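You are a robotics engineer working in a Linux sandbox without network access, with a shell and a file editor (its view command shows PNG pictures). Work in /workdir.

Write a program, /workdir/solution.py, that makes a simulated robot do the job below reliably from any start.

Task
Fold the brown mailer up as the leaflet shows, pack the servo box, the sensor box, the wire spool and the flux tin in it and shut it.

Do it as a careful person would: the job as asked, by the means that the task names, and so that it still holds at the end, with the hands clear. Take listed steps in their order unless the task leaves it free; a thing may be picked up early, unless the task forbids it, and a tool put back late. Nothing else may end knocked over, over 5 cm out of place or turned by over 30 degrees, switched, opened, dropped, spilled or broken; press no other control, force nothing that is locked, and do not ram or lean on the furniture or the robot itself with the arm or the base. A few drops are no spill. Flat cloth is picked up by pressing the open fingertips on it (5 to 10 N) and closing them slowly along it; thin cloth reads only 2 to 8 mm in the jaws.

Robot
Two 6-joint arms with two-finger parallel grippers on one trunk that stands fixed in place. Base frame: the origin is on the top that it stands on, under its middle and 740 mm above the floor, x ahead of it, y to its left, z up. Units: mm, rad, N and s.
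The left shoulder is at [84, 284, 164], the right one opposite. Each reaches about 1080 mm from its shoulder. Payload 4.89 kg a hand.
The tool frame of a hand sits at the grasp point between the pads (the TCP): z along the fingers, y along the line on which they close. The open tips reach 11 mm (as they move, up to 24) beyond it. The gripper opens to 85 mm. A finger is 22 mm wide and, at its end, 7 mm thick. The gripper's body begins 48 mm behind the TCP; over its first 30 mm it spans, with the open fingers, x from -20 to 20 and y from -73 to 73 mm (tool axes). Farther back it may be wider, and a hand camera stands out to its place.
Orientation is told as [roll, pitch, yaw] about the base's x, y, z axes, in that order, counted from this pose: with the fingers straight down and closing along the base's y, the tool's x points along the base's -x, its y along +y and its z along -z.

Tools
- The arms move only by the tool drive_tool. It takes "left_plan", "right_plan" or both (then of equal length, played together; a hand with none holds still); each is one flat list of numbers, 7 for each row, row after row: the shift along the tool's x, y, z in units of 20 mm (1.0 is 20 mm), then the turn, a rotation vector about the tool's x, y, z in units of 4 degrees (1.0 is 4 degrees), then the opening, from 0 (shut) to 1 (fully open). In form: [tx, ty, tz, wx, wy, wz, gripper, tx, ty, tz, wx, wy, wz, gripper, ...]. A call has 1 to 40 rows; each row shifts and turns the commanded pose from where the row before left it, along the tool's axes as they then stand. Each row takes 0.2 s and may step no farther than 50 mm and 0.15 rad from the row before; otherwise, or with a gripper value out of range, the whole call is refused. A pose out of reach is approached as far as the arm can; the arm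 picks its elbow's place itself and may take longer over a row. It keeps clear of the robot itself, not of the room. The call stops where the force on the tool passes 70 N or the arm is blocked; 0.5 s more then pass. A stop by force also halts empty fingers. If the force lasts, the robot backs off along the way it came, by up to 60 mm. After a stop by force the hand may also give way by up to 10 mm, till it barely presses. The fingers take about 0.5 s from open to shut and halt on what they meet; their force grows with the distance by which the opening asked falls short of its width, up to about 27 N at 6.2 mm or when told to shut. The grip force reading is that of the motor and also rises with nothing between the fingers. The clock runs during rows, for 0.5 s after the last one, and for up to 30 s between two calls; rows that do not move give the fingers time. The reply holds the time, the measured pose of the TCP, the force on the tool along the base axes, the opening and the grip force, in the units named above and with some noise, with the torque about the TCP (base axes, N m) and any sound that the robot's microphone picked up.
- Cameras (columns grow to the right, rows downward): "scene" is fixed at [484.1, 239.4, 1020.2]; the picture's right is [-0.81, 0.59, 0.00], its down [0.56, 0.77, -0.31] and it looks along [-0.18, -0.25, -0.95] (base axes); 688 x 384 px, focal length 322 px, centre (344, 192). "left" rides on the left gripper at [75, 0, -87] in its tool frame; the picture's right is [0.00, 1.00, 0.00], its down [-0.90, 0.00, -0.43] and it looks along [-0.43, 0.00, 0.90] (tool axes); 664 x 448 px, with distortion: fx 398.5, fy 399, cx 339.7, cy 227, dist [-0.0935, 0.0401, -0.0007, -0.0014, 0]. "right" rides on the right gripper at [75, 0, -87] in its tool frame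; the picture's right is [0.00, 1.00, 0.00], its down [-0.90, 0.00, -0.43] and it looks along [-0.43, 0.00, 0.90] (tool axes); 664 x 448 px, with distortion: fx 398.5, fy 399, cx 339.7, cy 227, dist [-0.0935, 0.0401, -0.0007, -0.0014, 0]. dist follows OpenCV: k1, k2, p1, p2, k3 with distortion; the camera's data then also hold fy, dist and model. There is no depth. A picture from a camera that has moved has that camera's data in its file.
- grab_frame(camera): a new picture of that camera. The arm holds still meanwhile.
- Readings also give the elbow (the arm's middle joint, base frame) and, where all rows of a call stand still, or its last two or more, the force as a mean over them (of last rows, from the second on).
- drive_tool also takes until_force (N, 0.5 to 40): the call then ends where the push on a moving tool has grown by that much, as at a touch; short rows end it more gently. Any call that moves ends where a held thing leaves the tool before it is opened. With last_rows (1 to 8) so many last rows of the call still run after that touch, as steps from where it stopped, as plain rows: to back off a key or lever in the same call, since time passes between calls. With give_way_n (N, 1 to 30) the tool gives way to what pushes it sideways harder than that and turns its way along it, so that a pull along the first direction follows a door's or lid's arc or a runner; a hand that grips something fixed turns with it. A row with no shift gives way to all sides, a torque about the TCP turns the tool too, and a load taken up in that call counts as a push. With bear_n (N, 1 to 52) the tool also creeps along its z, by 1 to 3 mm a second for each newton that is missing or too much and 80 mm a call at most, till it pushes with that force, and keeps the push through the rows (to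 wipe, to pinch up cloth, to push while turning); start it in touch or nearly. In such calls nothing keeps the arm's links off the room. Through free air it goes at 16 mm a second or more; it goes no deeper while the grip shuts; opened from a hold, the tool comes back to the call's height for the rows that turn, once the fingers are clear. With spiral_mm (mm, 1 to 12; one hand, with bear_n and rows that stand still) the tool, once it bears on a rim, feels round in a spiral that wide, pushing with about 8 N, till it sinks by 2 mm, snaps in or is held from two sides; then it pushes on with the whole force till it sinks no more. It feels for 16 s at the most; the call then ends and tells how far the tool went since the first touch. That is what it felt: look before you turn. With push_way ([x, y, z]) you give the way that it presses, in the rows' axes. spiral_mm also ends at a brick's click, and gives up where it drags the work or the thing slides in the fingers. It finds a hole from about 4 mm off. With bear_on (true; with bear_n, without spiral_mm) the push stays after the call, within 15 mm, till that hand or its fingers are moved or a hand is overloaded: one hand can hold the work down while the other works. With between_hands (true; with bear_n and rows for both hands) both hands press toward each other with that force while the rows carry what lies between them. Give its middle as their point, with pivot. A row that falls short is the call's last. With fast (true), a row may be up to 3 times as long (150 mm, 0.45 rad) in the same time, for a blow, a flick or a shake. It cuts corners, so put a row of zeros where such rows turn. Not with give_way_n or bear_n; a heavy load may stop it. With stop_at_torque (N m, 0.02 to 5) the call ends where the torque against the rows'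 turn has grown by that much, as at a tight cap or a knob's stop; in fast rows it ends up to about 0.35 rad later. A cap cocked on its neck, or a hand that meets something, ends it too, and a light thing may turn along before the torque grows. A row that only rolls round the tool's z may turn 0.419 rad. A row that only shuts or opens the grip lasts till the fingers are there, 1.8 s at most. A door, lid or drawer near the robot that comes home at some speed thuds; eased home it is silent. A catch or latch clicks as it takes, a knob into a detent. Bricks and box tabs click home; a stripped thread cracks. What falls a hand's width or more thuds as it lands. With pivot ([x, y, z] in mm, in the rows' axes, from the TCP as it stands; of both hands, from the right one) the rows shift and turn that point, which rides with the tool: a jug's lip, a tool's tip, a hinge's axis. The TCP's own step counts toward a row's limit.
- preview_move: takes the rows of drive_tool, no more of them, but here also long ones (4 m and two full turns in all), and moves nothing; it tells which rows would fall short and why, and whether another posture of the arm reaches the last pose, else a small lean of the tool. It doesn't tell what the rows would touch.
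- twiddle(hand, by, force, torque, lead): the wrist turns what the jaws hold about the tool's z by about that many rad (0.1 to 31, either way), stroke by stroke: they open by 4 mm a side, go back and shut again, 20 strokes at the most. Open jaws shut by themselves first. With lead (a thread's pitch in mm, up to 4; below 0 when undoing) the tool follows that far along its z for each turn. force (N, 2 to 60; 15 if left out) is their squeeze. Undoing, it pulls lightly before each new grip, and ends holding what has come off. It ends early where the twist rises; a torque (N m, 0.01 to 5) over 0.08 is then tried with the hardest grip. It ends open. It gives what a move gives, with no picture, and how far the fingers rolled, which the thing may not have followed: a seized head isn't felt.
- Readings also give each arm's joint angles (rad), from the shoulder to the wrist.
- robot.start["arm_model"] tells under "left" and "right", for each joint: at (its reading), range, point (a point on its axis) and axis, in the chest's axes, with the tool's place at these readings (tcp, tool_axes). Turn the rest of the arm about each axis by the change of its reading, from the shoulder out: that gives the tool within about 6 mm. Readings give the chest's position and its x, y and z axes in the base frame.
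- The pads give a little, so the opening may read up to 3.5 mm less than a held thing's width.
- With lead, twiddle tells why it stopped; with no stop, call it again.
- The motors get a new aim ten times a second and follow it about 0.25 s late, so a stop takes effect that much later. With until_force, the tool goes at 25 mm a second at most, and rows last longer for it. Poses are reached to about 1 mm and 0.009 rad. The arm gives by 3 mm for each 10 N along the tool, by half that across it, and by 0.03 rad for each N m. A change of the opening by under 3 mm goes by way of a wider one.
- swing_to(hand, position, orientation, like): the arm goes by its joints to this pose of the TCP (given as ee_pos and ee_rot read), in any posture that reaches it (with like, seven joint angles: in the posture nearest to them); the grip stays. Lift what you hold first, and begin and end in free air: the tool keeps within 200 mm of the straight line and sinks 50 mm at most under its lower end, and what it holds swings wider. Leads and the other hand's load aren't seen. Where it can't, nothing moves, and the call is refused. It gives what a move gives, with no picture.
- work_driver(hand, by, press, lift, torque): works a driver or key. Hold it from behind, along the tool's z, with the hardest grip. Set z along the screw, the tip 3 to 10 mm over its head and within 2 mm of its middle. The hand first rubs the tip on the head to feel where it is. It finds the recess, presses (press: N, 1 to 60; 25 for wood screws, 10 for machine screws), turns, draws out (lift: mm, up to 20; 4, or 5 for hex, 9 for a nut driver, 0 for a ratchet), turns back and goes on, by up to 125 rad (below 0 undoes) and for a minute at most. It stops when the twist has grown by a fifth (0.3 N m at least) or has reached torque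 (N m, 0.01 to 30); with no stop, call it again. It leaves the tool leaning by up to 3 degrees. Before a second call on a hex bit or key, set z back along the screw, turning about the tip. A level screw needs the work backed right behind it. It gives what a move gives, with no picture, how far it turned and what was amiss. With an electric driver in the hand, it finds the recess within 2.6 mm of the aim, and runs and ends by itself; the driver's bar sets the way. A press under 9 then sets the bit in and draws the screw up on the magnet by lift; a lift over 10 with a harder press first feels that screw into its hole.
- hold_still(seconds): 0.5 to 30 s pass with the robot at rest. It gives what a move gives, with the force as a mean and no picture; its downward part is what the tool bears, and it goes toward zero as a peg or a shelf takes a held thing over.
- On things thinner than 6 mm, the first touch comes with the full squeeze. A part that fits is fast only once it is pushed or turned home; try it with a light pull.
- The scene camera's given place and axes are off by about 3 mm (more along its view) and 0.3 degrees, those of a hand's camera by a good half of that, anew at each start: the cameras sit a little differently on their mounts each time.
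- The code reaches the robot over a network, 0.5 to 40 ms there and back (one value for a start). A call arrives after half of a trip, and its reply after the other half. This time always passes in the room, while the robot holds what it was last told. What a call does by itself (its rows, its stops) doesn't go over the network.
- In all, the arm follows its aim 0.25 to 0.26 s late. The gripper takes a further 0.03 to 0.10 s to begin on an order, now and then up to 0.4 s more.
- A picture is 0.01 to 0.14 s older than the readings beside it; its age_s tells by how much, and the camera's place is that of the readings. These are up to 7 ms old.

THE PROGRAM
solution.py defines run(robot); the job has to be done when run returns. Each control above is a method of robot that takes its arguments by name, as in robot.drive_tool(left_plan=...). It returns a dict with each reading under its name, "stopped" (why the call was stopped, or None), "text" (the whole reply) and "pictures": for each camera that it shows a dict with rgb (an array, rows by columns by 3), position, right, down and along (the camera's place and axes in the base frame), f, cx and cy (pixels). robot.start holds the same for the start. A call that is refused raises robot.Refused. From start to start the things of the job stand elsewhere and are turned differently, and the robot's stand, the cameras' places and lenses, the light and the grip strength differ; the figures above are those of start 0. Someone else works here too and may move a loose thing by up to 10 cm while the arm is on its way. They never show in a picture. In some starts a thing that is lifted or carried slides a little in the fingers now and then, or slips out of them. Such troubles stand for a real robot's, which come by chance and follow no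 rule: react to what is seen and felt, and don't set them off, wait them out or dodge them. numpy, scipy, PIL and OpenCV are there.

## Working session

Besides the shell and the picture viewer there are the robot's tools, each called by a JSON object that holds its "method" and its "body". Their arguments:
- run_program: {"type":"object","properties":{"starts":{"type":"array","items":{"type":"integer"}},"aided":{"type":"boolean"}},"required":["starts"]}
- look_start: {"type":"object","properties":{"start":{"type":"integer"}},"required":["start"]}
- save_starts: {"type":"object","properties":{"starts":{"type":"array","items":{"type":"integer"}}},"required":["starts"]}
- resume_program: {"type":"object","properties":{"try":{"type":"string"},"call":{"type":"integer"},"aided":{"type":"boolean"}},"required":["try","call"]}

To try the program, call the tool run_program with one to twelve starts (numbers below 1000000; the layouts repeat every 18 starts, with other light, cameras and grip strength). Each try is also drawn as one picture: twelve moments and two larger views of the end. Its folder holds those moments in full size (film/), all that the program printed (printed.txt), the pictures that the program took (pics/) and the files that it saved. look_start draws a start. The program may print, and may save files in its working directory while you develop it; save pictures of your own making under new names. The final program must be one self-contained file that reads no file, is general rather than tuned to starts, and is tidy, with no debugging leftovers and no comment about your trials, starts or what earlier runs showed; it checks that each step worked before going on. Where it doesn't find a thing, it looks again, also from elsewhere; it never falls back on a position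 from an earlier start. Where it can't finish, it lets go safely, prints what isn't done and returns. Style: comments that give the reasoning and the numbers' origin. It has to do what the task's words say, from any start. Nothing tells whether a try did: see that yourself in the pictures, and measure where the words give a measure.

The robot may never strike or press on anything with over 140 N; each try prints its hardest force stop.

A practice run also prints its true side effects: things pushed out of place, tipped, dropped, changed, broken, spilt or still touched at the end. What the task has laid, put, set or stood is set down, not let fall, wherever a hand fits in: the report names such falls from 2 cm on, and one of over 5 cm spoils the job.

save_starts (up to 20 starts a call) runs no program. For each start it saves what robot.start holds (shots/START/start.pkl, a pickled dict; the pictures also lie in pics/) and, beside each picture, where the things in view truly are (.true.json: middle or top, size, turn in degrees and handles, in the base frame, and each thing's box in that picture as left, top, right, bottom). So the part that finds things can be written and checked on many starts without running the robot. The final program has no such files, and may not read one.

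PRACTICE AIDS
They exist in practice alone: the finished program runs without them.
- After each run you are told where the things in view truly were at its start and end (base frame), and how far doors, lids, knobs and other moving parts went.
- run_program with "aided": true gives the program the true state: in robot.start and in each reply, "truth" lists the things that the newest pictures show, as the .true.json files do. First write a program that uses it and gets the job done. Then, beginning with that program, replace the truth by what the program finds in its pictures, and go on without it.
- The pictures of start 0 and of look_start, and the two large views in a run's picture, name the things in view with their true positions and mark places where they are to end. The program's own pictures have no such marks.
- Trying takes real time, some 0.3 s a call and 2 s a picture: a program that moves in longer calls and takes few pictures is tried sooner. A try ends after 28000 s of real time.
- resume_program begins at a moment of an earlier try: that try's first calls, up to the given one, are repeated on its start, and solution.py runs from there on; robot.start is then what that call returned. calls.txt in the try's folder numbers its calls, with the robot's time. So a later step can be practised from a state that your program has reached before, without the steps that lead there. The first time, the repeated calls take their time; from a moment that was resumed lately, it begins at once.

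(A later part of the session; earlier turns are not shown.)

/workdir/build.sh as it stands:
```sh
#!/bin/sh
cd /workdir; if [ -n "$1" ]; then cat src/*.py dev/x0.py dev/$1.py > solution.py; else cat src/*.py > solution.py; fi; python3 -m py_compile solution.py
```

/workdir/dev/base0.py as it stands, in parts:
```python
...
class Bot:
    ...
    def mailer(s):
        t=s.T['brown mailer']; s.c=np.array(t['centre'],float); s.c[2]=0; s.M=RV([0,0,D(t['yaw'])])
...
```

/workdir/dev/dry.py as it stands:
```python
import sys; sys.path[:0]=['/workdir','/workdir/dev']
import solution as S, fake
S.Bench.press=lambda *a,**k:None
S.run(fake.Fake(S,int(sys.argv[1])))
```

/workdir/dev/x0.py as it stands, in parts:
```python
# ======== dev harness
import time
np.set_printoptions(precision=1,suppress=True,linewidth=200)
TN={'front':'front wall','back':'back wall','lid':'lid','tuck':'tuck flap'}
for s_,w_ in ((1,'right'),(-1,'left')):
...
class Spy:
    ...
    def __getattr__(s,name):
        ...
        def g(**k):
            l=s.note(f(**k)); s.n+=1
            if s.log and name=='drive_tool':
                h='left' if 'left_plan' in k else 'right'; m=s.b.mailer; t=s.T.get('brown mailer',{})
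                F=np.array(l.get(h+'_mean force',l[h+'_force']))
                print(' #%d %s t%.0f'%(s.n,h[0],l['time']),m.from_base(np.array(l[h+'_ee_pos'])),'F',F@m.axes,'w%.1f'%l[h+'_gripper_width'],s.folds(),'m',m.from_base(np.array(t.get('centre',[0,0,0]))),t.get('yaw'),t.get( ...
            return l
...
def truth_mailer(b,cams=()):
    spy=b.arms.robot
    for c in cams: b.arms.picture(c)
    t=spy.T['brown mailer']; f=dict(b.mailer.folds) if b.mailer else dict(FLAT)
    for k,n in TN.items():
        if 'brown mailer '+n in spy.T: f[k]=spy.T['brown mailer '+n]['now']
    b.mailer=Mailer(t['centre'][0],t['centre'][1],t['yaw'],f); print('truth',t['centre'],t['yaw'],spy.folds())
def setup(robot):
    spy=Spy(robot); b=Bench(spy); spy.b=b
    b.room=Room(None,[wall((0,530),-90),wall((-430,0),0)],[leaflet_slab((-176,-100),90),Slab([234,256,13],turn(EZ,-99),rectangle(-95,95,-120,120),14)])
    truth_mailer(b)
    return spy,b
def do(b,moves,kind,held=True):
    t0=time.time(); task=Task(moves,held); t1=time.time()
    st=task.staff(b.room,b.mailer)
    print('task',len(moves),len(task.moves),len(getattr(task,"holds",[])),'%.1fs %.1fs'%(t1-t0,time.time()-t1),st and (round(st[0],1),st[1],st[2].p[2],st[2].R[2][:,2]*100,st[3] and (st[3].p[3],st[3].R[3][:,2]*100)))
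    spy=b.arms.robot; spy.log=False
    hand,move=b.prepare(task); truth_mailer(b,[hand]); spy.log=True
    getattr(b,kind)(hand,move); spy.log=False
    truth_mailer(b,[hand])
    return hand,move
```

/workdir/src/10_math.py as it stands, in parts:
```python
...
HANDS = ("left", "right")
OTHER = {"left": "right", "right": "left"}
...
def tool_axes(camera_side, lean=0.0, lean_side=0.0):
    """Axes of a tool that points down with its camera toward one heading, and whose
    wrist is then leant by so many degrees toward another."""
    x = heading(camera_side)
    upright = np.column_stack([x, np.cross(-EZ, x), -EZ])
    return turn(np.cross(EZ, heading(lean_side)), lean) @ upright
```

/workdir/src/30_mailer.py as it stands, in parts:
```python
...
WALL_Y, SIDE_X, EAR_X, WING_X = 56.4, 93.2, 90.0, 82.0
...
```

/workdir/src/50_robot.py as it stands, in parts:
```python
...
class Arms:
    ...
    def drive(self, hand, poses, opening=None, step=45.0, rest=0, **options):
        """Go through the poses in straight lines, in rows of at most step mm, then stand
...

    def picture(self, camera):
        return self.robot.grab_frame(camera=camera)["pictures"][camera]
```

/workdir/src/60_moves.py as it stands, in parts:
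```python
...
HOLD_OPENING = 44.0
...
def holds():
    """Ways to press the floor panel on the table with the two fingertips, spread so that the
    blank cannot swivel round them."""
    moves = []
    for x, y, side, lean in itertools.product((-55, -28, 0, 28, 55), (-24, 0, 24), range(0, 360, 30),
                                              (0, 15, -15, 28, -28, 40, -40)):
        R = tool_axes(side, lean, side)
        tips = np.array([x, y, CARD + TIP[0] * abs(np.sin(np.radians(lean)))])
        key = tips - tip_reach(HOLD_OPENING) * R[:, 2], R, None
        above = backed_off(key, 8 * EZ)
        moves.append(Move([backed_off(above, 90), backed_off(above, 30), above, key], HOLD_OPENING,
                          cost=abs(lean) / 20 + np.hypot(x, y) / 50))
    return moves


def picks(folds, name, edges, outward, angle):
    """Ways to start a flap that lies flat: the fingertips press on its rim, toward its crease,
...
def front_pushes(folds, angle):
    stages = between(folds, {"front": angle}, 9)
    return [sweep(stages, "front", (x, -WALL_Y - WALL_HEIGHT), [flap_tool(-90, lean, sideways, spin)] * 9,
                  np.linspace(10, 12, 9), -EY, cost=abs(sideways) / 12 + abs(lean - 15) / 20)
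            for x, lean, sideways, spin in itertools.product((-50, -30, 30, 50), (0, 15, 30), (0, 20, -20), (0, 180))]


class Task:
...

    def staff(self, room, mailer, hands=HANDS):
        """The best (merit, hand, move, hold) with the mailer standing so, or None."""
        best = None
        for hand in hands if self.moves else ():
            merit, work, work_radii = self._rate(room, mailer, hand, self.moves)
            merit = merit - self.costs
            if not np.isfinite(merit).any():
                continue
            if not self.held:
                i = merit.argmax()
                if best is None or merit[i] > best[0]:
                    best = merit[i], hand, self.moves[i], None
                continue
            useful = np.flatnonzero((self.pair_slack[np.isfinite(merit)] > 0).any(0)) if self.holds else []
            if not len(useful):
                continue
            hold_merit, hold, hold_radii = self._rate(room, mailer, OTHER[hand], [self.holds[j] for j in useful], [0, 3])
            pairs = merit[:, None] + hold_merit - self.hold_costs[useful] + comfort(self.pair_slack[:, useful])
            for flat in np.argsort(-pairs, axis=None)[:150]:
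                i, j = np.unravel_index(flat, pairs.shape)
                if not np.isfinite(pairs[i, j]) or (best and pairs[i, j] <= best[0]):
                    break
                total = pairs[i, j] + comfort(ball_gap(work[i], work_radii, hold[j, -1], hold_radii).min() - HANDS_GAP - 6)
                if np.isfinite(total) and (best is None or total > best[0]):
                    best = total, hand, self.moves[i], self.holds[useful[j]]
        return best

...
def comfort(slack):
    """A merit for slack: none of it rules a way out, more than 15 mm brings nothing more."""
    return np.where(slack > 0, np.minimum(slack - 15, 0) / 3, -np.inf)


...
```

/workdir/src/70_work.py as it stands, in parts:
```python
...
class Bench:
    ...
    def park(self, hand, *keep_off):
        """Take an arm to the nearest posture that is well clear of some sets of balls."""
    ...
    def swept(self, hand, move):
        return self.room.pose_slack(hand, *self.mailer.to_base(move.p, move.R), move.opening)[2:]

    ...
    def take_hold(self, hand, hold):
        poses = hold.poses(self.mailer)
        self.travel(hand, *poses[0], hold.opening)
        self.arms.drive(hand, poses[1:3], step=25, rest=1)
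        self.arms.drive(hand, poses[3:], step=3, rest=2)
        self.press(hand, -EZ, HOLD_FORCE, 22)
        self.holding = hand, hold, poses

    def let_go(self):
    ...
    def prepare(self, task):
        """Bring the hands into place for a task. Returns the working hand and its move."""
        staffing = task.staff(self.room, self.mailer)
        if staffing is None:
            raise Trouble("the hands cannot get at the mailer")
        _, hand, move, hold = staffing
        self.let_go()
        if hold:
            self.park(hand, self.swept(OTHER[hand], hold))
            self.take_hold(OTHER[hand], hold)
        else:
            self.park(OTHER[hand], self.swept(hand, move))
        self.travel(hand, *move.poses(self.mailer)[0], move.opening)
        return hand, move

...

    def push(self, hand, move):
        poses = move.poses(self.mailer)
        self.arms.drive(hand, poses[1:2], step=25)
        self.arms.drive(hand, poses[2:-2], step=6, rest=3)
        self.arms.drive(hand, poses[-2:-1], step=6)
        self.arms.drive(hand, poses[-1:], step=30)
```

{"method": "run_program", "body": {"starts": [2], "aided": true}}

```text
start 2: the program ran to its end; ended at 118 s after 65 calls; force stops 0; side effects: mailer is still touched; picture: runs/015_start2/film.png
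truly, at the start (base frame, mm): brown mailer middle [323.0, -148.0, 2.0], turned 96.0 degrees; servo box middle [182.0, 310.0, 17.0], turned -95.0 degrees; brown mailer inside top [319.0, -149.0, 3.0], turned 96.0 degrees; sensor box middle [282.0, 203.0, 17.0], turned -105.0 degrees; wire spool middle [168.0, 221.0, 17.0], turned -99.0 degrees; flux tin middle [296.0, 292.0, 17.0], turned -79.0 degrees; packing board middle [234.0, 256.0, 4.0], turned -99.0 degrees; brown mailer right front ear middle [395.0, -26.0, 2.0], turned to -0.0 degrees (shut 90.0, open 0.0); brown mailer front wall middle [408.0, -140.0, 2.0], turned to -0.0 degrees (shut 90.0, open 0.0); brown mailer left front ear middle [418.0, -254.0, 2.0], turned to -0.0 degrees (shut 90.0, open 0.0); brown mailer right outer wall middle [311.0, -26.0, 2.0], turned to -0.0 degrees (shut 90.0, open 0.0); brown mailer right wall top middle [308.0, 6.0, 2.0], turned to 0.0 degrees (shut 90.0, open 0.0); brown mailer right inner wall middle [305.0, 38.0, 2.0], turned to 0.0 degrees (shut 90.0, open 0.0); brown mailer left outer wall middle [335.0, -270.0, 2.0], turned to -0.0 degrees (shut 90.0, open 0.0); brown mailer left wall top middle [338.0, -302.0, 2.0], turned to 0.0 degrees (shut 90.0, open 0.0); brown mailer right back ear middle [228.0, -42.0, 2.0], turned to 0.0 degrees (shut 90.0, open 0.0)
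truly, at the end (base frame, mm): brown mailer middle [324.0, -148.0, 2.0], turned 96.0 degrees; servo box middle [182.0, 310.0, 17.0], turned -95.0 degrees; brown mailer inside top [320.0, -148.0, 3.0], turned 96.0 degrees; sensor box middle [282.0, 203.0, 17.0], turned -105.0 degrees; wire spool middle [168.0, 221.0, 17.0], turned -99.0 degrees; flux tin middle [296.0, 292.0, 17.0], turned -79.0 degrees; brown mailer back wall middle [238.0, -157.0, 2.0], turned to 0.0 degrees (shut 90.0, open 0.0); brown mailer left outer wall middle [336.0, -270.0, 2.0], turned to 0.0 degrees (shut 90.0, open 0.0); brown mailer front wall middle [397.0, -140.0, 24.0], turned to 51.7 degrees (shut 90.0, open 0.0); brown mailer left back ear middle [251.0, -271.0, 2.0], turned to 0.0 degrees (shut 90.0, open 0.0); brown mailer left front ear middle [408.0, -255.0, 23.0], turned to 0.0 degrees (shut 90.0, open 0.0); brown mailer left wall top middle [339.0, -302.0, 2.0], turned to -0.0 degrees (shut 90.0, open 0.0); brown mailer right front ear middle [385.0, -26.0, 23.0], turned to -0.0 degrees (shut 90.0, open 0.0); brown mailer lid middle [155.0, -165.0, 2.0], turned to -0.0 degrees (shut 90.0, open 0.0); brown mailer right outer wall middle [311.0, -26.0, 2.0], turned to 0.0 degrees (shut 90.0, open 0.0); brown mailer right back ear middle [228.0, -42.0, 2.0], turned to 0.0 degrees (shut 90.0, open 0.0)
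truly, parts that move: brown mailer right front ear turns from 90 (shut) to 0 (open) degrees: -0 at the start, -0 to -0 on the way, -0 at the end; brown mailer front wall turns from 90 (shut) to 0 (open) degrees: -0 at the start, -0 to 102 on the way, 51.7 at the end; brown mailer left front ear turns from 90 (shut) to 0 (open) degrees: -0 at the start, -0 to -0 on the way, 0 at the end; brown mailer right outer wall turns from 90 (shut) to 0 (open) degrees: -0 at the start, -0 to -0 on the way, 0 at the end; brown mailer right wall top turns from 90 (shut) to 0 (open) degrees: 0 at the start, 0 to 0 on the way, -0 at the end; brown mailer right inner wall turns from 90 (shut) to 0 (open) degrees: 0 at the start, 0 to 0 on the way, 0 at the end; brown mailer left outer wall turns from 90 (shut) to 0 (open) degrees: -0 at the start, -0 to -0 on the way, 0 at the end; brown mailer left wall top turns from 90 (shut) to 0 (open) degrees: 0 at the start, 0 to 0 on the way, -0 at the end
] F [ 0.1 -0.  -0.4] w0.1  m [0. 0. 2.] 96.0 0  
 #10 l t23 [  54.2 -132.1   22. ] F [0.4 0.1 0.3] w0.1  m [0. 0. 2.] 96.0 0  
 #11 l t24 [  54.5 -125.8   22.4] F [ 0.1 -1.3 -0.1] w0.1  m [0. 0. 2.] 96.0 0  
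 #12 l t26 [  54.5 -125.7   22.3] F [ 0.3 -4.3  0.5] w0.1  m [0. 0. 2.] 96.0 0  
 #13 l t27 [  54.4 -125.6   22.5] F [ 1.5 -6.4  0. ] w0.1  m [0. 0. 2.] 96.0 0  
 #14 l t28 [  54.4 -125.5   23.3] F [ -0.7 -11.4  -0.4] w0.1 front=1 m [0. 0. 2.] 96.0 0  
 #15 l t31 [  54.9 -110.1   62.3] F [ 1.9 -8.2  2.4] w0.1 front=43 m [0. 0. 2.] 96.0 0  
 #16 l t33 [  54.3 -133.4  103.8] F [ 0.7  0.1 -0.6] w0.1 front=17 m [0. 0. 2.] 96.0 0  
truth [323.0, -148.0, 2.0] 96.0 front=17
task 72 56 949 0.7s 1.2s (np.float64(-0.5), 'left', array([  30. , -126.6,   27.6]), array([ -0. ,  25.9, -96.6]), (array([ 0. , 24. , 24.7]), array([   0.,    0., -100.])))
truth [323.0, -148.0, 2.0] 96.0 front=17
 #29 l t56 [  29.  -141.8   27.4] F [-0.3  0.3 -0.3] w0.1 front=17 m [0. 0. 2.] 96.0 0  
 #30 l t61 [ 28.7 -92.8  64.8] F [ 0.1 -3.8 -0.2] w0.1 front=69 m [0. 0. 2.] 96.0 0  
 #31 l t62 [  28.9 -109.7   57.2] F [ 1.3 -1.5 -0.8] w0.1 front=50 m [0. 0. 2.] 96.0 0  
 #32 l t63 [  30.1 -128.9  125.9] F [0.4 1.2 0.2] w0.1 front=33 m [0. 0. 2.] 96.0 0  
truth [323.0, -148.0, 2.0] 96.0 front=33
task 72 72 669 0.5s 0.7s (np.float64(-0.5), 'left', array([  50. , -120. ,   42.5]), array([ -0. ,  25.9, -96.6]), (array([ 0. , 24. , 24.7]), array([   0.,    0., -100.])))
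truth [323.0, -148.0, 2.0] 96.0 front=33
 #45 l t84 [  50.5 -134.3   45.2] F [0.1 0.3 0.1] w0.1 front=33 m [0. 0. 2.] 96.0 0  
 #46 l t89 [ 50.1 -76.3  68.4] F [-1.4 -3.8 -0. ] w0.1 front=88 m [0. 0. 2.] 96.0 0  
 #47 l t90 [ 50.1 -95.3  68.1] F [ 1.5 -1.2 -0.5] w0.1 front=67 m [0. 0. 2.] 96.0 0  
 #48 l t91 [  51.1 -112.8  133. ] F [-0.   0.7 -0.8] w0.1 front=44 m [0. 0. 2.] 96.0 0  
truth [323.0, -148.0, 2.0] 96.0 front=44
task 72 72 569 0.4s 0.7s (np.float64(-0.7), 'left', array([  50. , -113.4,   51.3]), array([ -0. ,  25.9, -96.6]), (array([-28. ,  24. ,  24.7]), array([   0.,    0., -100.])))
truth [324.0, -148.0, 2.0] 96.0 front=44
 #60 l t111 [  47.9 -125.8   49.7] F [-0.1  0.1  1. ] w0.1 front=44 m [0. 0. 2.] 96.0 0  
 #61 l t115 [ 50.9 -64.8  66.3] F [ 1.8 -3.5  0.1] w0.1 front=102 m [0. 0. 2.] 96.0 0  
 #62 l t117 [ 52.1 -83.1  69.2] F [-0.5 -1.7 -2.2] w0.1 front=79 m [0. 0. 2.] 96.0 0  
 #63 l t118 [  51.2 -101.1  138. ] F [0.4 0.2 0.4] w0.1 front=51 m [0. 0. 2.] 96.0 0  
truth [324.0, -148.0, 2.0] 96.0 front=51
```

```bash
cd /workdir
cat > dev/x1.py <<'E'
def run(robot):
    spy,b=setup(robot)
    do(b,picks(b.mailer.folds,'front',[(x,-114.5) for x in (-55,-32,32,55)],-90,45),'pick')
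    for a in (120,140,160,174):
        hand,move=do(b,front_pushes(b.mailer.folds,a),'push')
        if a==120:
            spy.log=True
            poses=move.poses(b.mailer)
            b.arms.drive(hand,[poses[5]]); b.arms.drive(hand,poses[6:-2],step=6,rest=3)
            spy.hold_still(seconds=20); b.arms.drive(hand,[],rest=4)
            b.arms.drive(hand,poses[-2:],step=10,rest=2)
            truth_mailer(b,[hand])
    b.let_go(); b.arms.picture('scene')
E
sed -i "s/print(' #%d %s t%.0f'/print(' #%d %s t%.0f'/" dev/x0.py; ./build.sh x1
```

```text
(no output)
```

{"method": "run_program", "body": {"starts": [2], "aided": true}}

```text
start 2: the program crashed; ended at 192 s after 86 calls; force stops 1, the hardest at 70 N; side effects: mailer is still touched; mailer front is still touched; picture: runs/016_start2/film.png
truly, at the start (base frame, mm): brown mailer middle [323.0, -148.0, 2.0], turned 96.0 degrees; servo box middle [182.0, 310.0, 17.0], turned -95.0 degrees; brown mailer inside top [319.0, -149.0, 3.0], turned 96.0 degrees; sensor box middle [282.0, 203.0, 17.0], turned -105.0 degrees; wire spool middle [168.0, 221.0, 17.0], turned -99.0 degrees; flux tin middle [296.0, 292.0, 17.0], turned -79.0 degrees; packing board middle [234.0, 256.0, 4.0], turned -99.0 degrees; brown mailer right front ear middle [395.0, -26.0, 2.0], turned to -0.0 degrees (shut 90.0, open 0.0); brown mailer front wall middle [408.0, -140.0, 2.0], turned to -0.0 degrees (shut 90.0, open 0.0); brown mailer left front ear middle [418.0, -254.0, 2.0], turned to -0.0 degrees (shut 90.0, open 0.0); brown mailer right outer wall middle [311.0, -26.0, 2.0], turned to -0.0 degrees (shut 90.0, open 0.0); brown mailer right wall top middle [308.0, 6.0, 2.0], turned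 to 0.0 degrees (shut 90.0, open 0.0); brown mailer right inner wall middle [305.0, 38.0, 2.0], turned to 0.0 degrees (shut 90.0, open 0.0); brown mailer left outer wall middle [335.0, -270.0, 2.0], turned to -0.0 degrees (shut 90.0, open 0.0); brown mailer left wall top middle [338.0, -302.0, 2.0], turned to 0.0 degrees (shut 90.0, open 0.0); brown mailer right back ear middle [228.0, -42.0, 2.0], turned to 0.0 degrees (shut 90.0, open 0.0)
truly, at the end (base frame, mm): brown mailer middle [314.0, -151.0, 2.0], turned 94.0 degrees; servo box middle [182.0, 310.0, 17.0], turned -95.0 degrees; brown mailer inside top [310.0, -151.0, 3.0], turned 94.0 degrees; sensor box middle [282.0, 203.0, 17.0], turned -105.0 degrees; wire spool middle [168.0, 221.0, 17.0], turned -99.0 degrees; flux tin middle [296.0, 292.0, 17.0], turned -79.0 degrees; brown mailer front wall middle [347.0, -148.0, 18.0], turned to 145.5 degrees (shut 90.0, open 0.0); brown mailer left front ear middle [362.0, -259.0, 27.0], turned to -29.5 degrees (shut 90.0, open 0.0); brown mailer back wall middle [229.0, -156.0, 2.0], turned to 0.1 degrees (shut 90.0, open 0.0); brown mailer left outer wall middle [322.0, -273.0, 2.0], turned to 0.5 degrees (shut 90.0, open 0.0); brown mailer right outer wall middle [306.0, -28.0, 2.0], turned to 0.7 degrees (shut 90.0, open 0.0); brown mailer right front ear middle [348.0, -37.0, 27.0], turned to -29.5 degrees (shut 90.0, open 0.0); brown mailer right back ear middle [223.0, -41.0, 2.0], turned to 0.1 degrees (shut 90.0, open 0.0); brown mailer left wall top middle [324.0, -305.0, 2.0], turned to -0.1 degrees (shut 90.0, open 0.0); brown mailer right wall top middle [304.0, 4.0, 2.0], turned to -0.0 degrees (shut 90.0, open 0.0); brown mailer left back ear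 middle [237.0, -270.0, 2.0], turned to 0.2 degrees (shut 90.0, open 0.0)
truly, parts that move: brown mailer right front ear turns from 90 (shut) to 0 (open) degrees: -0 at the start, -45.1 to -0 on the way, -29.5 at the end; brown mailer front wall turns from 90 (shut) to 0 (open) degrees: -0 at the start, -0 to 151.8 on the way, 145.5 at the end; brown mailer left front ear turns from 90 (shut) to 0 (open) degrees: -0 at the start, -45.1 to -0 on the way, -29.5 at the end; brown mailer right outer wall turns from 90 (shut) to 0 (open) degrees: -0 at the start, -0 to 0.7 on the way, 0.7 at the end; brown mailer right wall top turns from 90 (shut) to 0 (open) degrees: 0 at the start, 0 to 0 on the way, -0 at the end; brown mailer right inner wall turns from 90 (shut) to 0 (open) degrees: 0 at the start, 0 to 0 on the way, -0 at the end; brown mailer left outer wall turns from 90 (shut) to 0 (open) degrees: -0 at the start, -0 to 0.5 on the way, 0.5 at the end; brown mailer left wall top turns from 90 (shut) to 0 (open) degrees: 0 at the start, -0.1 to 0 on the way, -0.1 at the end
.6  68.7] F [ 0.6 -2.   0.1] w0.0 front=115 fe+=-1 fe-=-1 m [ 1.  -0.1  2. ] 96.0 0  
 #55 l t128 [-48.5 -72.6 132.8] F [ 0.8 -0.2 -0.1] w0.0 front=75 fe+=-1 fe-=-1 m [ 1.  -0.1  2. ] 96.0 0  
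truth [323.0, -147.0, 2.0] 96.0 front=75 fe+=-1 fe-=-1
task 72 72 120 0.2s 0.6s (np.float64(-2.0), 'right', array([-50. , -86.6,  67.9]), array([ -0. ,  25.9, -96.6]), (array([55. , 29.6, 26.8]), array([ -0. , -25.9, -96.6])))
truth [323.0, -148.0, 2.0] 96.0 front=75 fe+=-1 fe-=-1
 #68 r t153 [ -51.3 -102.2   67.1] F [-0.1 -0.3  0.1] w0.1 front=75 fe+=-1 fe-=-1 m [0. 0. 2.] 96.0 0  
 #69 r t158 [-50.6 -28.6  45.5] F [ -4.9 -13.8  13.1] w0.1 front=151 fe+=-45 fe-=-45 m [-0.8  2.1  2. ] 95.0 0  
 #70 r t160 [-49.3 -31.5  59.5] F [-0.2 -1.2  0.5] w0.1 front=136 fe+=-21 fe-=-21 m [-0.8  2.1  2. ] 94.0 0  
 #71 r t161 [-48.2 -48.1 127.9] F [-1.1  0.4  0.3] w0.1 front=83 fe+=-21 fe-=-21 m [-0.8  2.1  2. ] 94.0 0  
truth [321.0, -149.0, 2.0] 94.0 front=83 fe+=-21 fe-=-21
task 72 72 100 0.2s 0.4s (np.float64(-2.3), 'left', array([-50. , -85.1,  64.2]), array([ -0. ,  50. , -86.6]), (array([28. , 29.6, 26.8]), array([ -0. , -25.9, -96.6])))
truth [321.0, -149.0, 2.0] 94.0 front=83 fe+=-21 fe-=-21
 #85 l t188 [-50.  -97.2  63.8] F [-0.1  0.3  0.6] w0.0 front=83 fe+=-21 fe-=-21 m [0. 0. 2.] 94.0 0  
 #86 l t192 [-50.5 -26.   48.8] F [-0.4 -2.1  3.1] w0.0 front=145 fe+=-29 o+=0 fe-=-29 m [-1.5  7.1  2. ] 94.0 0 stopped in row 19 (right hand): the force on the tool passed its limit 
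Traceback (most recent call last):
  File "solution.py", line 850, in run
    hand,move=do(b,front_pushes(b.mailer.folds,a),'push')
              ~~^^^^^^^^^^^^^^^^^^^^^^^^^^^^^^^^^^^^^^^^^
  File "solution.py", line 843, in do
    getattr(b,kind)(hand,move); spy.log=False
    ~~~~~~~~~~~~~~~^^^^^^^^^^^
  File "solution.py", line 791, in push
    self.arms.drive(hand, poses[2:-2], step=6, rest=3)
    ~~~~~~~~~~~~~~~^^^^^^^^^^^^^^^^^^^^^^^^^^^^^^^^^^^
  File "solution.py", line 433, in drive
    raise Trouble(f"the {hand} arm did not get through: {stopped or 'it fell short'}")
<run_path>.Trouble: the left arm did not get through: stopped in row 19 (right hand): the force on the tool passed its limit at 70 N (the readings are from after the stop); the commanded pose is now the measured one
```

```bash
cd /workdir && cut -c1-170 runs/016_start2/printed.txt | sed -n 10,32p
```

```text
 #15 l t28 [  54.5 -125.3   24.4] F [ -0.8 -10.7  -0.3] w0.0 front=1 m [0. 0. 2.] 96.0 0  
 #16 l t30 [  54.5 -125.1   24.5] F [  1.2 -12.7  -0.2] w0.0 front=1 m [0. 0. 2.] 96.0 0  
 #17 l t33 [  55.4 -108.5   64. ] F [ 1.7 -9.9  3.7] w0.0 front=45 m [0. 0. 2.] 96.0 0  
 #18 l t35 [  56.5 -132.5  105.6] F [-0.4 -1.1  0.2] w0.0 front=17 m [0. 0. 2.] 96.0 0  
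truth [323.0, -148.0, 2.0] 96.0 front=17
task 72 72 340 0.3s 0.5s (np.float64(-1.2), 'left', array([  50. , -126.3,   28.4]), array([ -0. ,  25.9, -96.6]), (array([-55. ,  24. ,  24.7]), array([   0.,    0., -10
truth [323.0, -148.0, 2.0] 96.0 front=17
 #30 l t58 [  51.9 -141.5   28.8] F [ 0.4 -0.   1.2] w0.0 front=17 m [0. 0. 2.] 96.0 0  
 #31 l t64 [ 51.4 -52.4  63.1] F [ 1.1 -3.   0.7] w0.0 front=118 m [0. 0. 2.] 96.0 0  
 #32 l t66 [ 51.4 -70.6  72.8] F [-0.3 -1.5  0.5] w0.0 front=94 m [0. 0. 2.] 96.0 0  
 #33 l t67 [ 51.6 -85.8 140.8] F [-0.3  0.3 -0.5] w0.0 front=60 m [0. 0. 2.] 96.0 0  
truth [323.0, -148.0, 2.0] 96.0 front=60
 #35 l t68 [  50.9 -108.5   66. ] F [  5.5 -14.   16.7] w0.0 front=48 m [0. 0. 2.] 96.0 0  
 #36 l t71 [ 52.2 -51.5  63.5] F [-0.2 -0.8  6.1] w0.0 front=119 m [0. 0. 2.] 96.0 0  
 #38 l t93 [ 52.3 -51.4  63.5] F [ 0.1 -2.7  1. ] w0.0 front=119 m [0. 0. 2.] 96.0 0  
 #39 l t96 [ 51.  -87.2 140. ] F [ 0.1 -0.1  0.1] w0.0 front=70 m [0. 0. 2.] 96.0 0  
truth [323.0, -148.0, 2.0] 96.0 front=70
task 72 72 230 0.3s 0.6s (np.float64(-1.5), 'left', array([-50. , -91.4,  66.2]), array([ -0. ,  25.9, -96.6]), (array([28. , 29.6, 26.8]), array([ -0. , -25.9, -96.6])))
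truth [323.0, -148.0, 2.0] 96.0 front=70
 #52 l t121 [ -50.  -106.8   67.9] F [ 0.6  0.5 -0.1] w0.0 front=70 m [0. 0. 2.] 96.0 0  
 #53 l t126 [-49.7 -39.7  55.6] F [ 0.5 -3.3  4.5] w0.0 front=136 fe+=-3 fe-=-3 m [ 1.  -0.1  2. ] 96.0 0  
 #54 l t127 [-48.8 -52.6  68.7] F [ 0.6 -2.   0.1] w0.0 front=115 fe+=-1 fe-=-1 m [ 1.  -0.1  2. ] 96.0 0  
 #55 l t128 [-48.5 -72.6 132.8] F [ 0.8 -0.2 -0.1] w0.0 front=75 fe+=-1 fe-=-1 m [ 1.  -0.1  2. ] 96.0 0  
```

View /workdir/runs/016_start2/film.png

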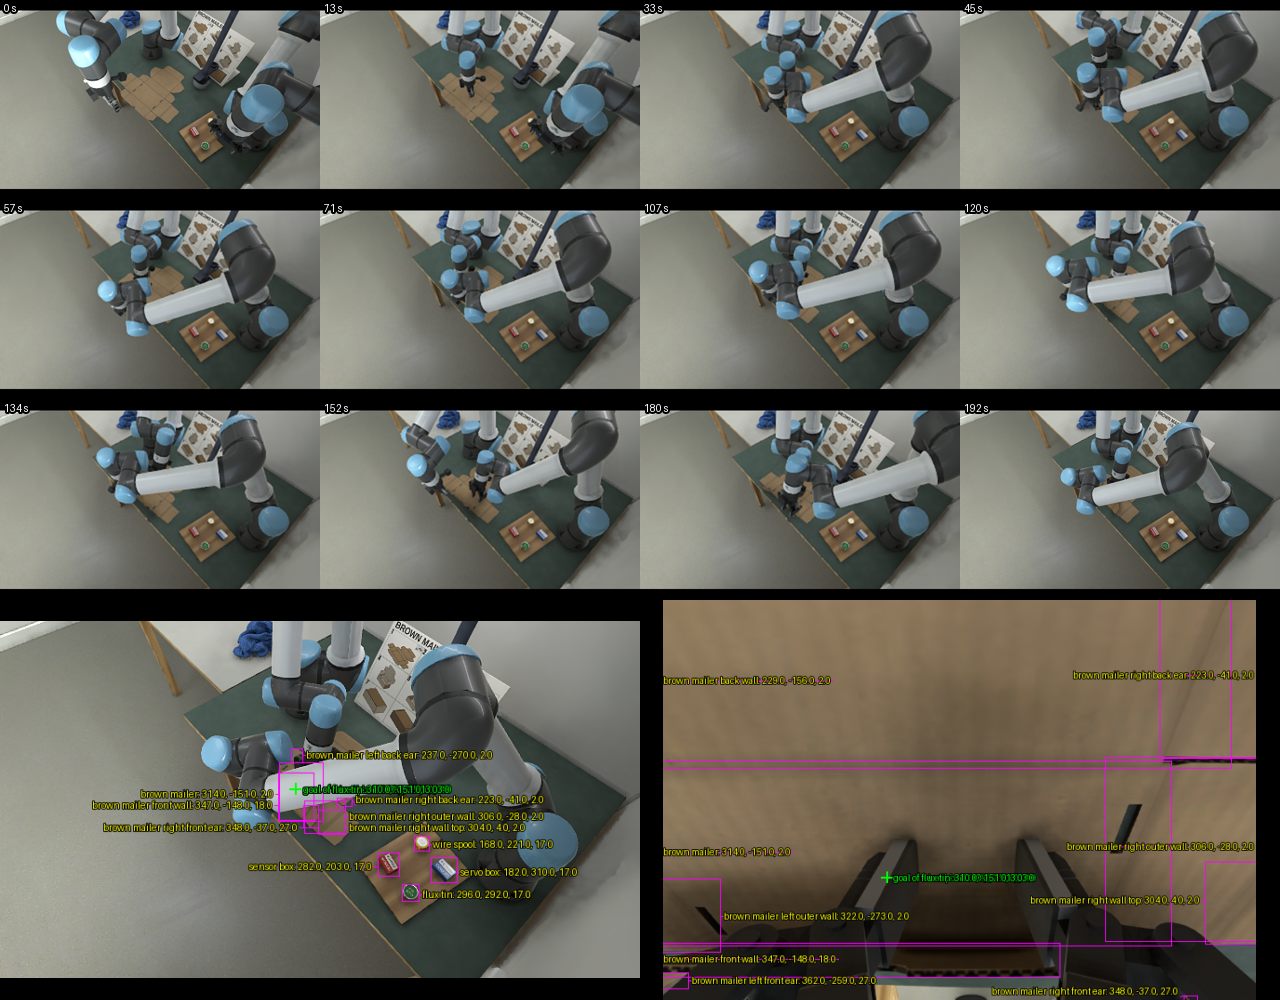

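```bash
cd /workdir
python3 - <<'E'
s=open('src/60_moves.py').read()
s=s.replace('''    def staff(self, room, mailer, hands=HANDS):
        """The best (merit, hand, move, hold) with the mailer standing so, or None."""''','''    def staff(self, room, mailer, holding=None, hands=HANDS):
        """The best (merit, hand, move, hold) with the mailer standing so, or None. A hand that
        is already holding the mailer is gladly left where it is."""''')
s=s.replace('''            pairs = merit[:, None] + hold_merit - self.hold_costs[useful] + comfort(self.pair_slack[:, useful])
''','''            kept = [holding is not None and holding[:2] == (OTHER[hand], self.holds[j]) for j in useful]
            pairs = (merit[:, None] + hold_merit - self.hold_costs[useful] + 2.5 * np.array(kept)
                     + comfort(self.pair_slack[:, useful]))
''')
s=s.replace("for x, y, side, lean in itertools.product((-55, -28, 0, 28, 55), (-24, 0, 24), range(0, 360, 30),","for x, y, side, lean in itertools.product((-55, -28, 0, 28, 55), (-30, 0, 30), range(0, 360, 30),")
s=s.replace("        R = tool_axes(side, lean, side)\n","        R = tool_axes(side, lean, side)\n        if abs(y) + abs(R[1, 1]) * HOLD_OPENING / 2 > WALL_Y - 12:\n            continue\n")
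open('src/60_moves.py','w').write(s)
s=open('src/70_work.py').read()
s=s.replace("staffing = task.staff(self.room, self.mailer)","staffing = task.staff(self.room, self.mailer, self.holding)")
s=s.replace('''        self.let_go()
        if hold:
            self.park(hand, self.swept(OTHER[hand], hold))
            self.take_hold(OTHER[hand], hold)
        else:
''','''        if self.holding and self.holding[:2] != (OTHER[hand], hold):
            self.let_go()
        if hold and not self.holding:
            self.park(hand, self.swept(OTHER[hand], hold))
            self.take_hold(OTHER[hand], hold)
        elif not hold:
''')
s=s.replace('''    def push(self, hand, move):''','''    def push(self, hand, move, dwell=0.0):''')
s=s.replace('''step=6, rest=3)
''','''step=6, rest=3)
        self.arms.wait(dwell)
''')
open('src/70_work.py','w').write(s)
s=open('src/50_robot.py').read()
s=s.replace('''    def picture(''','''    def wait(self, seconds):
        while seconds >= 0.5:
            self.reply = self.robot.hold_still(seconds=min(seconds, 30.0))
            seconds -= 30.0

    def picture(''')
open('src/50_robot.py','w').write(s)
s=open('dev/x0.py').read()
s=s.replace("def do(b,moves,kind,held=True):","def do(b,moves,kind,held=True,**kw):").replace("getattr(b,kind)(hand,move)","getattr(b,kind)(hand,move,**kw)").replace("st=task.staff(b.room,b.mailer)","st=task.staff(b.room,b.mailer,b.holding)")
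s=s.replace("hand,move=b.prepare(task); truth_mailer(b,[hand]); spy.log=True","hand,move=b.prepare(task); truth_mailer(b,[hand] if LOOK else []); spy.log=LOG")
s=s.replace("import time\n","import time\nLOG=True; LOOK=False\n")
s=s.replace("name=='drive_tool':\n                h='left' if 'left_plan' in k else 'right';","name in('drive_tool','hold_still'):\n                h=s.h='left' if 'left_plan' in k else 'right' if 'right_plan' in k else s.h;")
open('dev/x0.py','w').write(s)
E
cat > dev/x1.py <<'E'
def run(robot):
    spy,b=setup(robot)
    do(b,picks(b.mailer.folds,'front',[(x,-114.5) for x in (-55,-32,32,55)],-90,50),'pick')
    for t in (5,15,30,60,120):
        hand,move=do(b,front_pushes(b.mailer.folds,130),'push',dwell=t)
    spy.log=True; b.arms.wait(90)
    b.let_go(); b.arms.picture('scene')
E
./build.sh x1
```

```text
(no output)
```

{"method": "run_program", "body": {"starts": [2], "aided": true}}

```text
start 2: the program ran to its end; ended at 457 s after 72 calls; force stops 0; side effects: none; picture: runs/017_start2/film.png
truly, at the start (base frame, mm): brown mailer middle [323.0, -148.0, 2.0], turned 96.0 degrees; servo box middle [182.0, 310.0, 17.0], turned -95.0 degrees; brown mailer inside top [319.0, -149.0, 3.0], turned 96.0 degrees; sensor box middle [282.0, 203.0, 17.0], turned -105.0 degrees; wire spool middle [168.0, 221.0, 17.0], turned -99.0 degrees; flux tin middle [296.0, 292.0, 17.0], turned -79.0 degrees; packing board middle [234.0, 256.0, 4.0], turned -99.0 degrees; brown mailer right front ear middle [395.0, -26.0, 2.0], turned to -0.0 degrees (shut 90.0, open 0.0); brown mailer front wall middle [408.0, -140.0, 2.0], turned to -0.0 degrees (shut 90.0, open 0.0); brown mailer left front ear middle [418.0, -254.0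, 2.0], turned to -0.0 degrees (shut 90.0, open 0.0); brown mailer right outer wall middle [311.0, -26.0, 2.0], turned to -0.0 degrees (shut 90.0, open 0.0); brown mailer right wall top middle [308.0, 6.0, 2.0], turned to 0.0 degrees (shut 90.0, open 0.0); brown mailer right inner wall middle [305.0, 38.0, 2.0], turned to 0.0 degrees (shut 90.0, open 0.0); brown mailer left outer wall middle [335.0, -270.0, 2.0], turned to -0.0 degrees (shut 90.0, open 0.0); brown mailer left wall top middle [338.0, -302.0, 2.0], turned to 0.0 degrees (shut 90.0, open 0.0); brown mailer right back ear middle [228.0, -42.0, 2.0], turned to 0.0 degrees (shut 90.0, open 0.0)
truly, at the end (base frame, mm): brown mailer middle [322.0, -147.0, 2.0], turned 97.0 degrees; servo box middle [182.0, 310.0, 17.0], turned -95.0 degrees; brown mailer inside top [318.0, -148.0, 3.0], turned 97.0 degrees; sensor box middle [282.0, 203.0, 17.0], turned -105.0 degrees; wire spool middle [168.0, 221.0, 17.0], turned -99.0 degrees; flux tin middle [296.0, 292.0, 17.0], turned -79.0 degrees; brown mailer front wall middle [385.0, -140.0, 30.0], turned to 76.9 degrees (shut 90.0, open 0.0); brown mailer right front ear middle [371.0, -26.0, 28.0], turned to 0.0 degrees (shut 90.0, open 0.0); brown mailer left outer wall middle [337.0, -269.0, 2.0], turned to 0.1 degrees (shut 90.0, open 0.0); brown mailer left back ear middle [253.0, -271.0, 2.0], turned to 0.1 degrees (shut 90.0, open 0.0); brown mailer back wall middle [237.0, -157.0, 2.0], turned to 0.0 degrees (shut 90.0, open 0.0); brown mailer left front ear middle [398.0, -254.0, 28.0], turned to 0.0 degrees (shut 90.0, open 0.0); brown mailer left wall top middle [341.0, -301.0, 2.0], turned to -0.1 degrees (shut 90.0, open 0.0); brown mailer right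 outer wall middle [308.0, -26.0, 2.0], turned to 0.0 degrees (shut 90.0, open 0.0); brown mailer left inner wall middle [345.0, -332.0, 2.0], turned to -0.0 degrees (shut 90.0, open 0.0); brown mailer right wall top middle [304.0, 7.0, 2.0], turned to -0.0 degrees (shut 90.0, open 0.0)
truly, parts that move: brown mailer right front ear turns from 90 (shut) to 0 (open) degrees: -0 at the start, -0 to -0 on the way, 0 at the end; brown mailer front wall turns from 90 (shut) to 0 (open) degrees: -0 at the start, -0 to 129.8 on the way, 76.9 at the end; brown mailer left front ear turns from 90 (shut) to 0 (open) degrees: -0 at the start, -0 to -0 on the way, 0 at the end; brown mailer right outer wall turns from 90 (shut) to 0 (open) degrees: -0 at the start, -0 to -0 on the way, 0 at the end; brown mailer right wall top turns from 90 (shut) to 0 (open) degrees: 0 at the start, 0 to 0 on the way, -0 at the end; brown mailer right inner wall turns from 90 (shut) to 0 (open) degrees: 0 at the start, 0 to 0 on the way, 0 at the end; brown mailer left outer wall turns from 90 (shut) to 0 (open) degrees: -0 at the start, -0 to 0.1 on the way, 0.1 at the end; brown mailer left wall top turns from 90 (shut) to 0 (open) degrees: 0 at the start, -0.1 to 0 on the way, -0.1 at the end
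] w0.1 front=106 m [0. 0. 2.] 97.0 0  
 #46 l t156 [ 51.2 -77.8 141.1] F [-0.7 -0.1 -0.2] w0.1 front=76 m [0. 0. 2.] 97.0 0  
truth [323.0, -147.0, 2.0] 97.0 front=76
task 72 72 240 0.4s 0.6s (np.float64(1.2), 'left', array([ 50. , -85.5,  68.2]), array([ -0. ,  25.9, -96.6]), (array([-55. ,  30. ,  24.7]), array([   0.,    0., -100.])))
truth [323.0, -147.0, 2.0] 97.0 front=76
 #49 l t162 [ 49.7 -99.4  69.4] F [ 0.5 -0.7  0.2] w0.1 front=76 m [0. 0. 2.] 97.0 0  
 #50 l t165 [ 49.  -44.5  59.3] F [-0.3 -2.   1.4] w0.1 front=129 m [0. 0. 2.] 97.0 0  
 #51 l t196 [ 49.5 -44.6  59.2] F [-0.6 -1.6  1.9] w0.1 front=129 m [0. 0. 2.] 97.0 0  
 #52 l t226 [ 49.5 -44.5  59.2] F [ 0.  -1.5  2. ] w0.1 front=129 m [0. 0. 2.] 97.0 0  
 #53 l t228 [ 50.1 -60.9  72.1] F [-0.5 -1.   0.1] w0.1 front=105 m [0. 0. 2.] 97.0 0  
 #54 l t229 [ 50.5 -79.  140.8] F [-0.1  0.3 -0.5] w0.1 front=76 m [0. 0. 2.] 97.0 0  
truth [323.0, -147.0, 2.0] 97.0 front=76
task 72 72 240 0.2s 0.4s (np.float64(1.2), 'left', array([ 50. , -85.5,  68.2]), array([ -0. ,  25.9, -96.6]), (array([-55. ,  30. ,  24.7]), array([   0.,    0., -100.])))
truth [323.0, -147.0, 2.0] 97.0 front=76
 #57 l t234 [ 52.9 -99.8  70.4] F [ 0.4 -0.5 -0.5] w0.1 front=76 m [0. 0. 2.] 97.0 0  
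 #58 l t237 [ 49.6 -45.2  59.2] F [ 1.1 -2.   1.2] w0.1 front=128 m [0. 0. 2.] 97.0 0  
 #59 l t268 [ 49.6 -45.2  59.2] F [ 0.4 -1.6  1.6] w0.1 front=128 m [0. 0. 2.] 97.0 0  
 #60 l t298 [ 49.5 -45.2  59.2] F [ 0.4 -1.6  1.7] w0.1 front=128 m [0. 0. 2.] 97.0 0  
 #61 l t329 [ 49.5 -45.2  59.2] F [ 0.3 -1.6  1.7] w0.1 front=128 m [0. 0. 2.] 97.0 0  
 #62 l t359 [ 49.5 -45.2  59.2] F [ 0.3 -1.4  1.7] w0.1 front=128 m [0. 0. 2.] 97.0 0  
 #63 l t360 [ 50.2 -61.2  71.9] F [-0.9 -1.2  0.9] w0.1 front=105 m [0. 0. 2.] 97.0 0  
 #64 l t362 [ 52.4 -78.  138.3] F [-0.6 -0.4 -0.5] w0.1 front=76 m [0. 0. 2.] 97.0 0  
truth [323.0, -147.0, 2.0] 97.0 front=76
 #66 l t392 [ 52.6 -78.3 138.4] F [-0. -0.  0.] w0.1 front=76 m [0. 0. 2.] 97.0 0  
 #67 l t423 [ 52.6 -78.3 138.4] F [ 0.   0.  -0.1] w0.1 front=76 m [0. 0. 2.] 97.0 0  
 #68 l t453 [ 52.6 -78.3 138.4] F [-0. -0. -0.] w0.1 front=76 m [0. 0. 2.] 97.0 0  
 #69 r t455 [-56.4  32.6  26.6] F [ 0.1  0.4 -0.4] w43.5 front=76 m [0.1 1.  2. ] 97.0 0 stopped in row 5 (right hand): the held thing left the tool; the comma 
 #70 r t456 [-55.9  32.3  31.7] F [0.2 0.1 0.5] w43.5 front=76 m [0.1 1.  2. ] 97.0 0  
 #71 r t457 [-57.4  33.6 122.5] F [-1.1 -0.7 -1.3] w43.5 front=76 m [0.1 1.  2. ] 97.0 0
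```

```bash
cd /workdir && grep -v task runs/017_start2/printed.txt | cut -c1-110 | sed -n 12,34p
```

```text
 #17 l t37 [  55.8 -128.   109.5] F [ 0.1  0.3 -0.1] w0.1 front=20 m [0.1 1.  2. ] 96.0 0  
truth [322.0, -148.0, 2.0] 96.0 front=20
truth [323.0, -148.0, 2.0] 96.0 front=20
 #28 l t64 [  51.5 -139.9   31.7] F [ 0.3 -0.4  0.1] w0.1 front=20 m [0. 0. 2.] 96.0 0  
 #29 l t70 [ 50.6 -44.9  59.5] F [ 1.3 -1.5  2.8] w0.1 front=127 m [0. 0. 2.] 96.0 0  
 #30 l t75 [ 50.5 -45.1  59.5] F [ 0.5 -1.4  2.5] w0.1 front=127 m [0. 0. 2.] 97.0 0  
 #31 l t76 [ 51.7 -61.4  71.4] F [-0.5 -1.6 -0.6] w0.1 front=104 m [0. 0. 2.] 97.0 0  
 #32 l t78 [ 51.4 -76.6 140.1] F [-0.1  0.6 -0.5] w0.1 front=73 m [0. 0. 2.] 97.0 0  
truth [323.0, -148.0, 2.0] 97.0 front=73
truth [323.0, -148.0, 2.0] 97.0 front=73
 #35 l t88 [  51.7 -104.1   68.8] F [-0.6 -0.7  0.6] w0.1 front=73 m [0. 0. 2.] 97.0 0  
 #36 l t92 [ 51.2 -45.   58.2] F [-1.  -1.3  2.3] w0.1 front=129 m [0. 0. 2.] 97.0 0  
 #37 l t107 [ 51.3 -45.   58.2] F [-0.5 -1.4  2.1] w0.1 front=129 m [ 1.  -0.1  2. ] 97.0 0  
 #38 l t108 [ 52.1 -61.3  71.7] F [-1.2 -2.2 -0.6] w0.1 front=105 m [ 1.  -0.1  2. ] 97.0 0  
 #39 l t110 [ 52.  -77.2 137.1] F [-0.8  0.3 -0.2] w0.1 front=76 m [ 1.  -0.1  2. ] 97.0 0  
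truth [323.0, -147.0, 2.0] 97.0 front=76
truth [323.0, -147.0, 2.0] 97.0 front=76
 #42 l t119 [ 49.8 -99.   68.6] F [ 0.2  0.5 -0.6] w0.1 front=76 m [0. 0. 2.] 97.0 0  
 #43 l t123 [ 49.9 -45.6  59.4] F [ 1.  -2.4  0.6] w0.1 front=128 m [0. 0. 2.] 97.0 0  
 #44 l t153 [ 50.1 -45.5  59.4] F [-0.  -2.   0.9] w0.1 front=128 m [0. 0. 2.] 97.0 0  
 #45 l t155 [ 50.3 -60.1  71.8] F [ 1.3 -1.4 -0.1] w0.1 front=106 m [0. 0. 2.] 97.0 0  
 #46 l t156 [ 51.2 -77.8 141.1] F [-0.7 -0.1 -0.2] w0.1 front=76 m [0. 0. 2.] 97.0 0  
truth [323.0, -147.0, 2.0] 97.0 front=76
```

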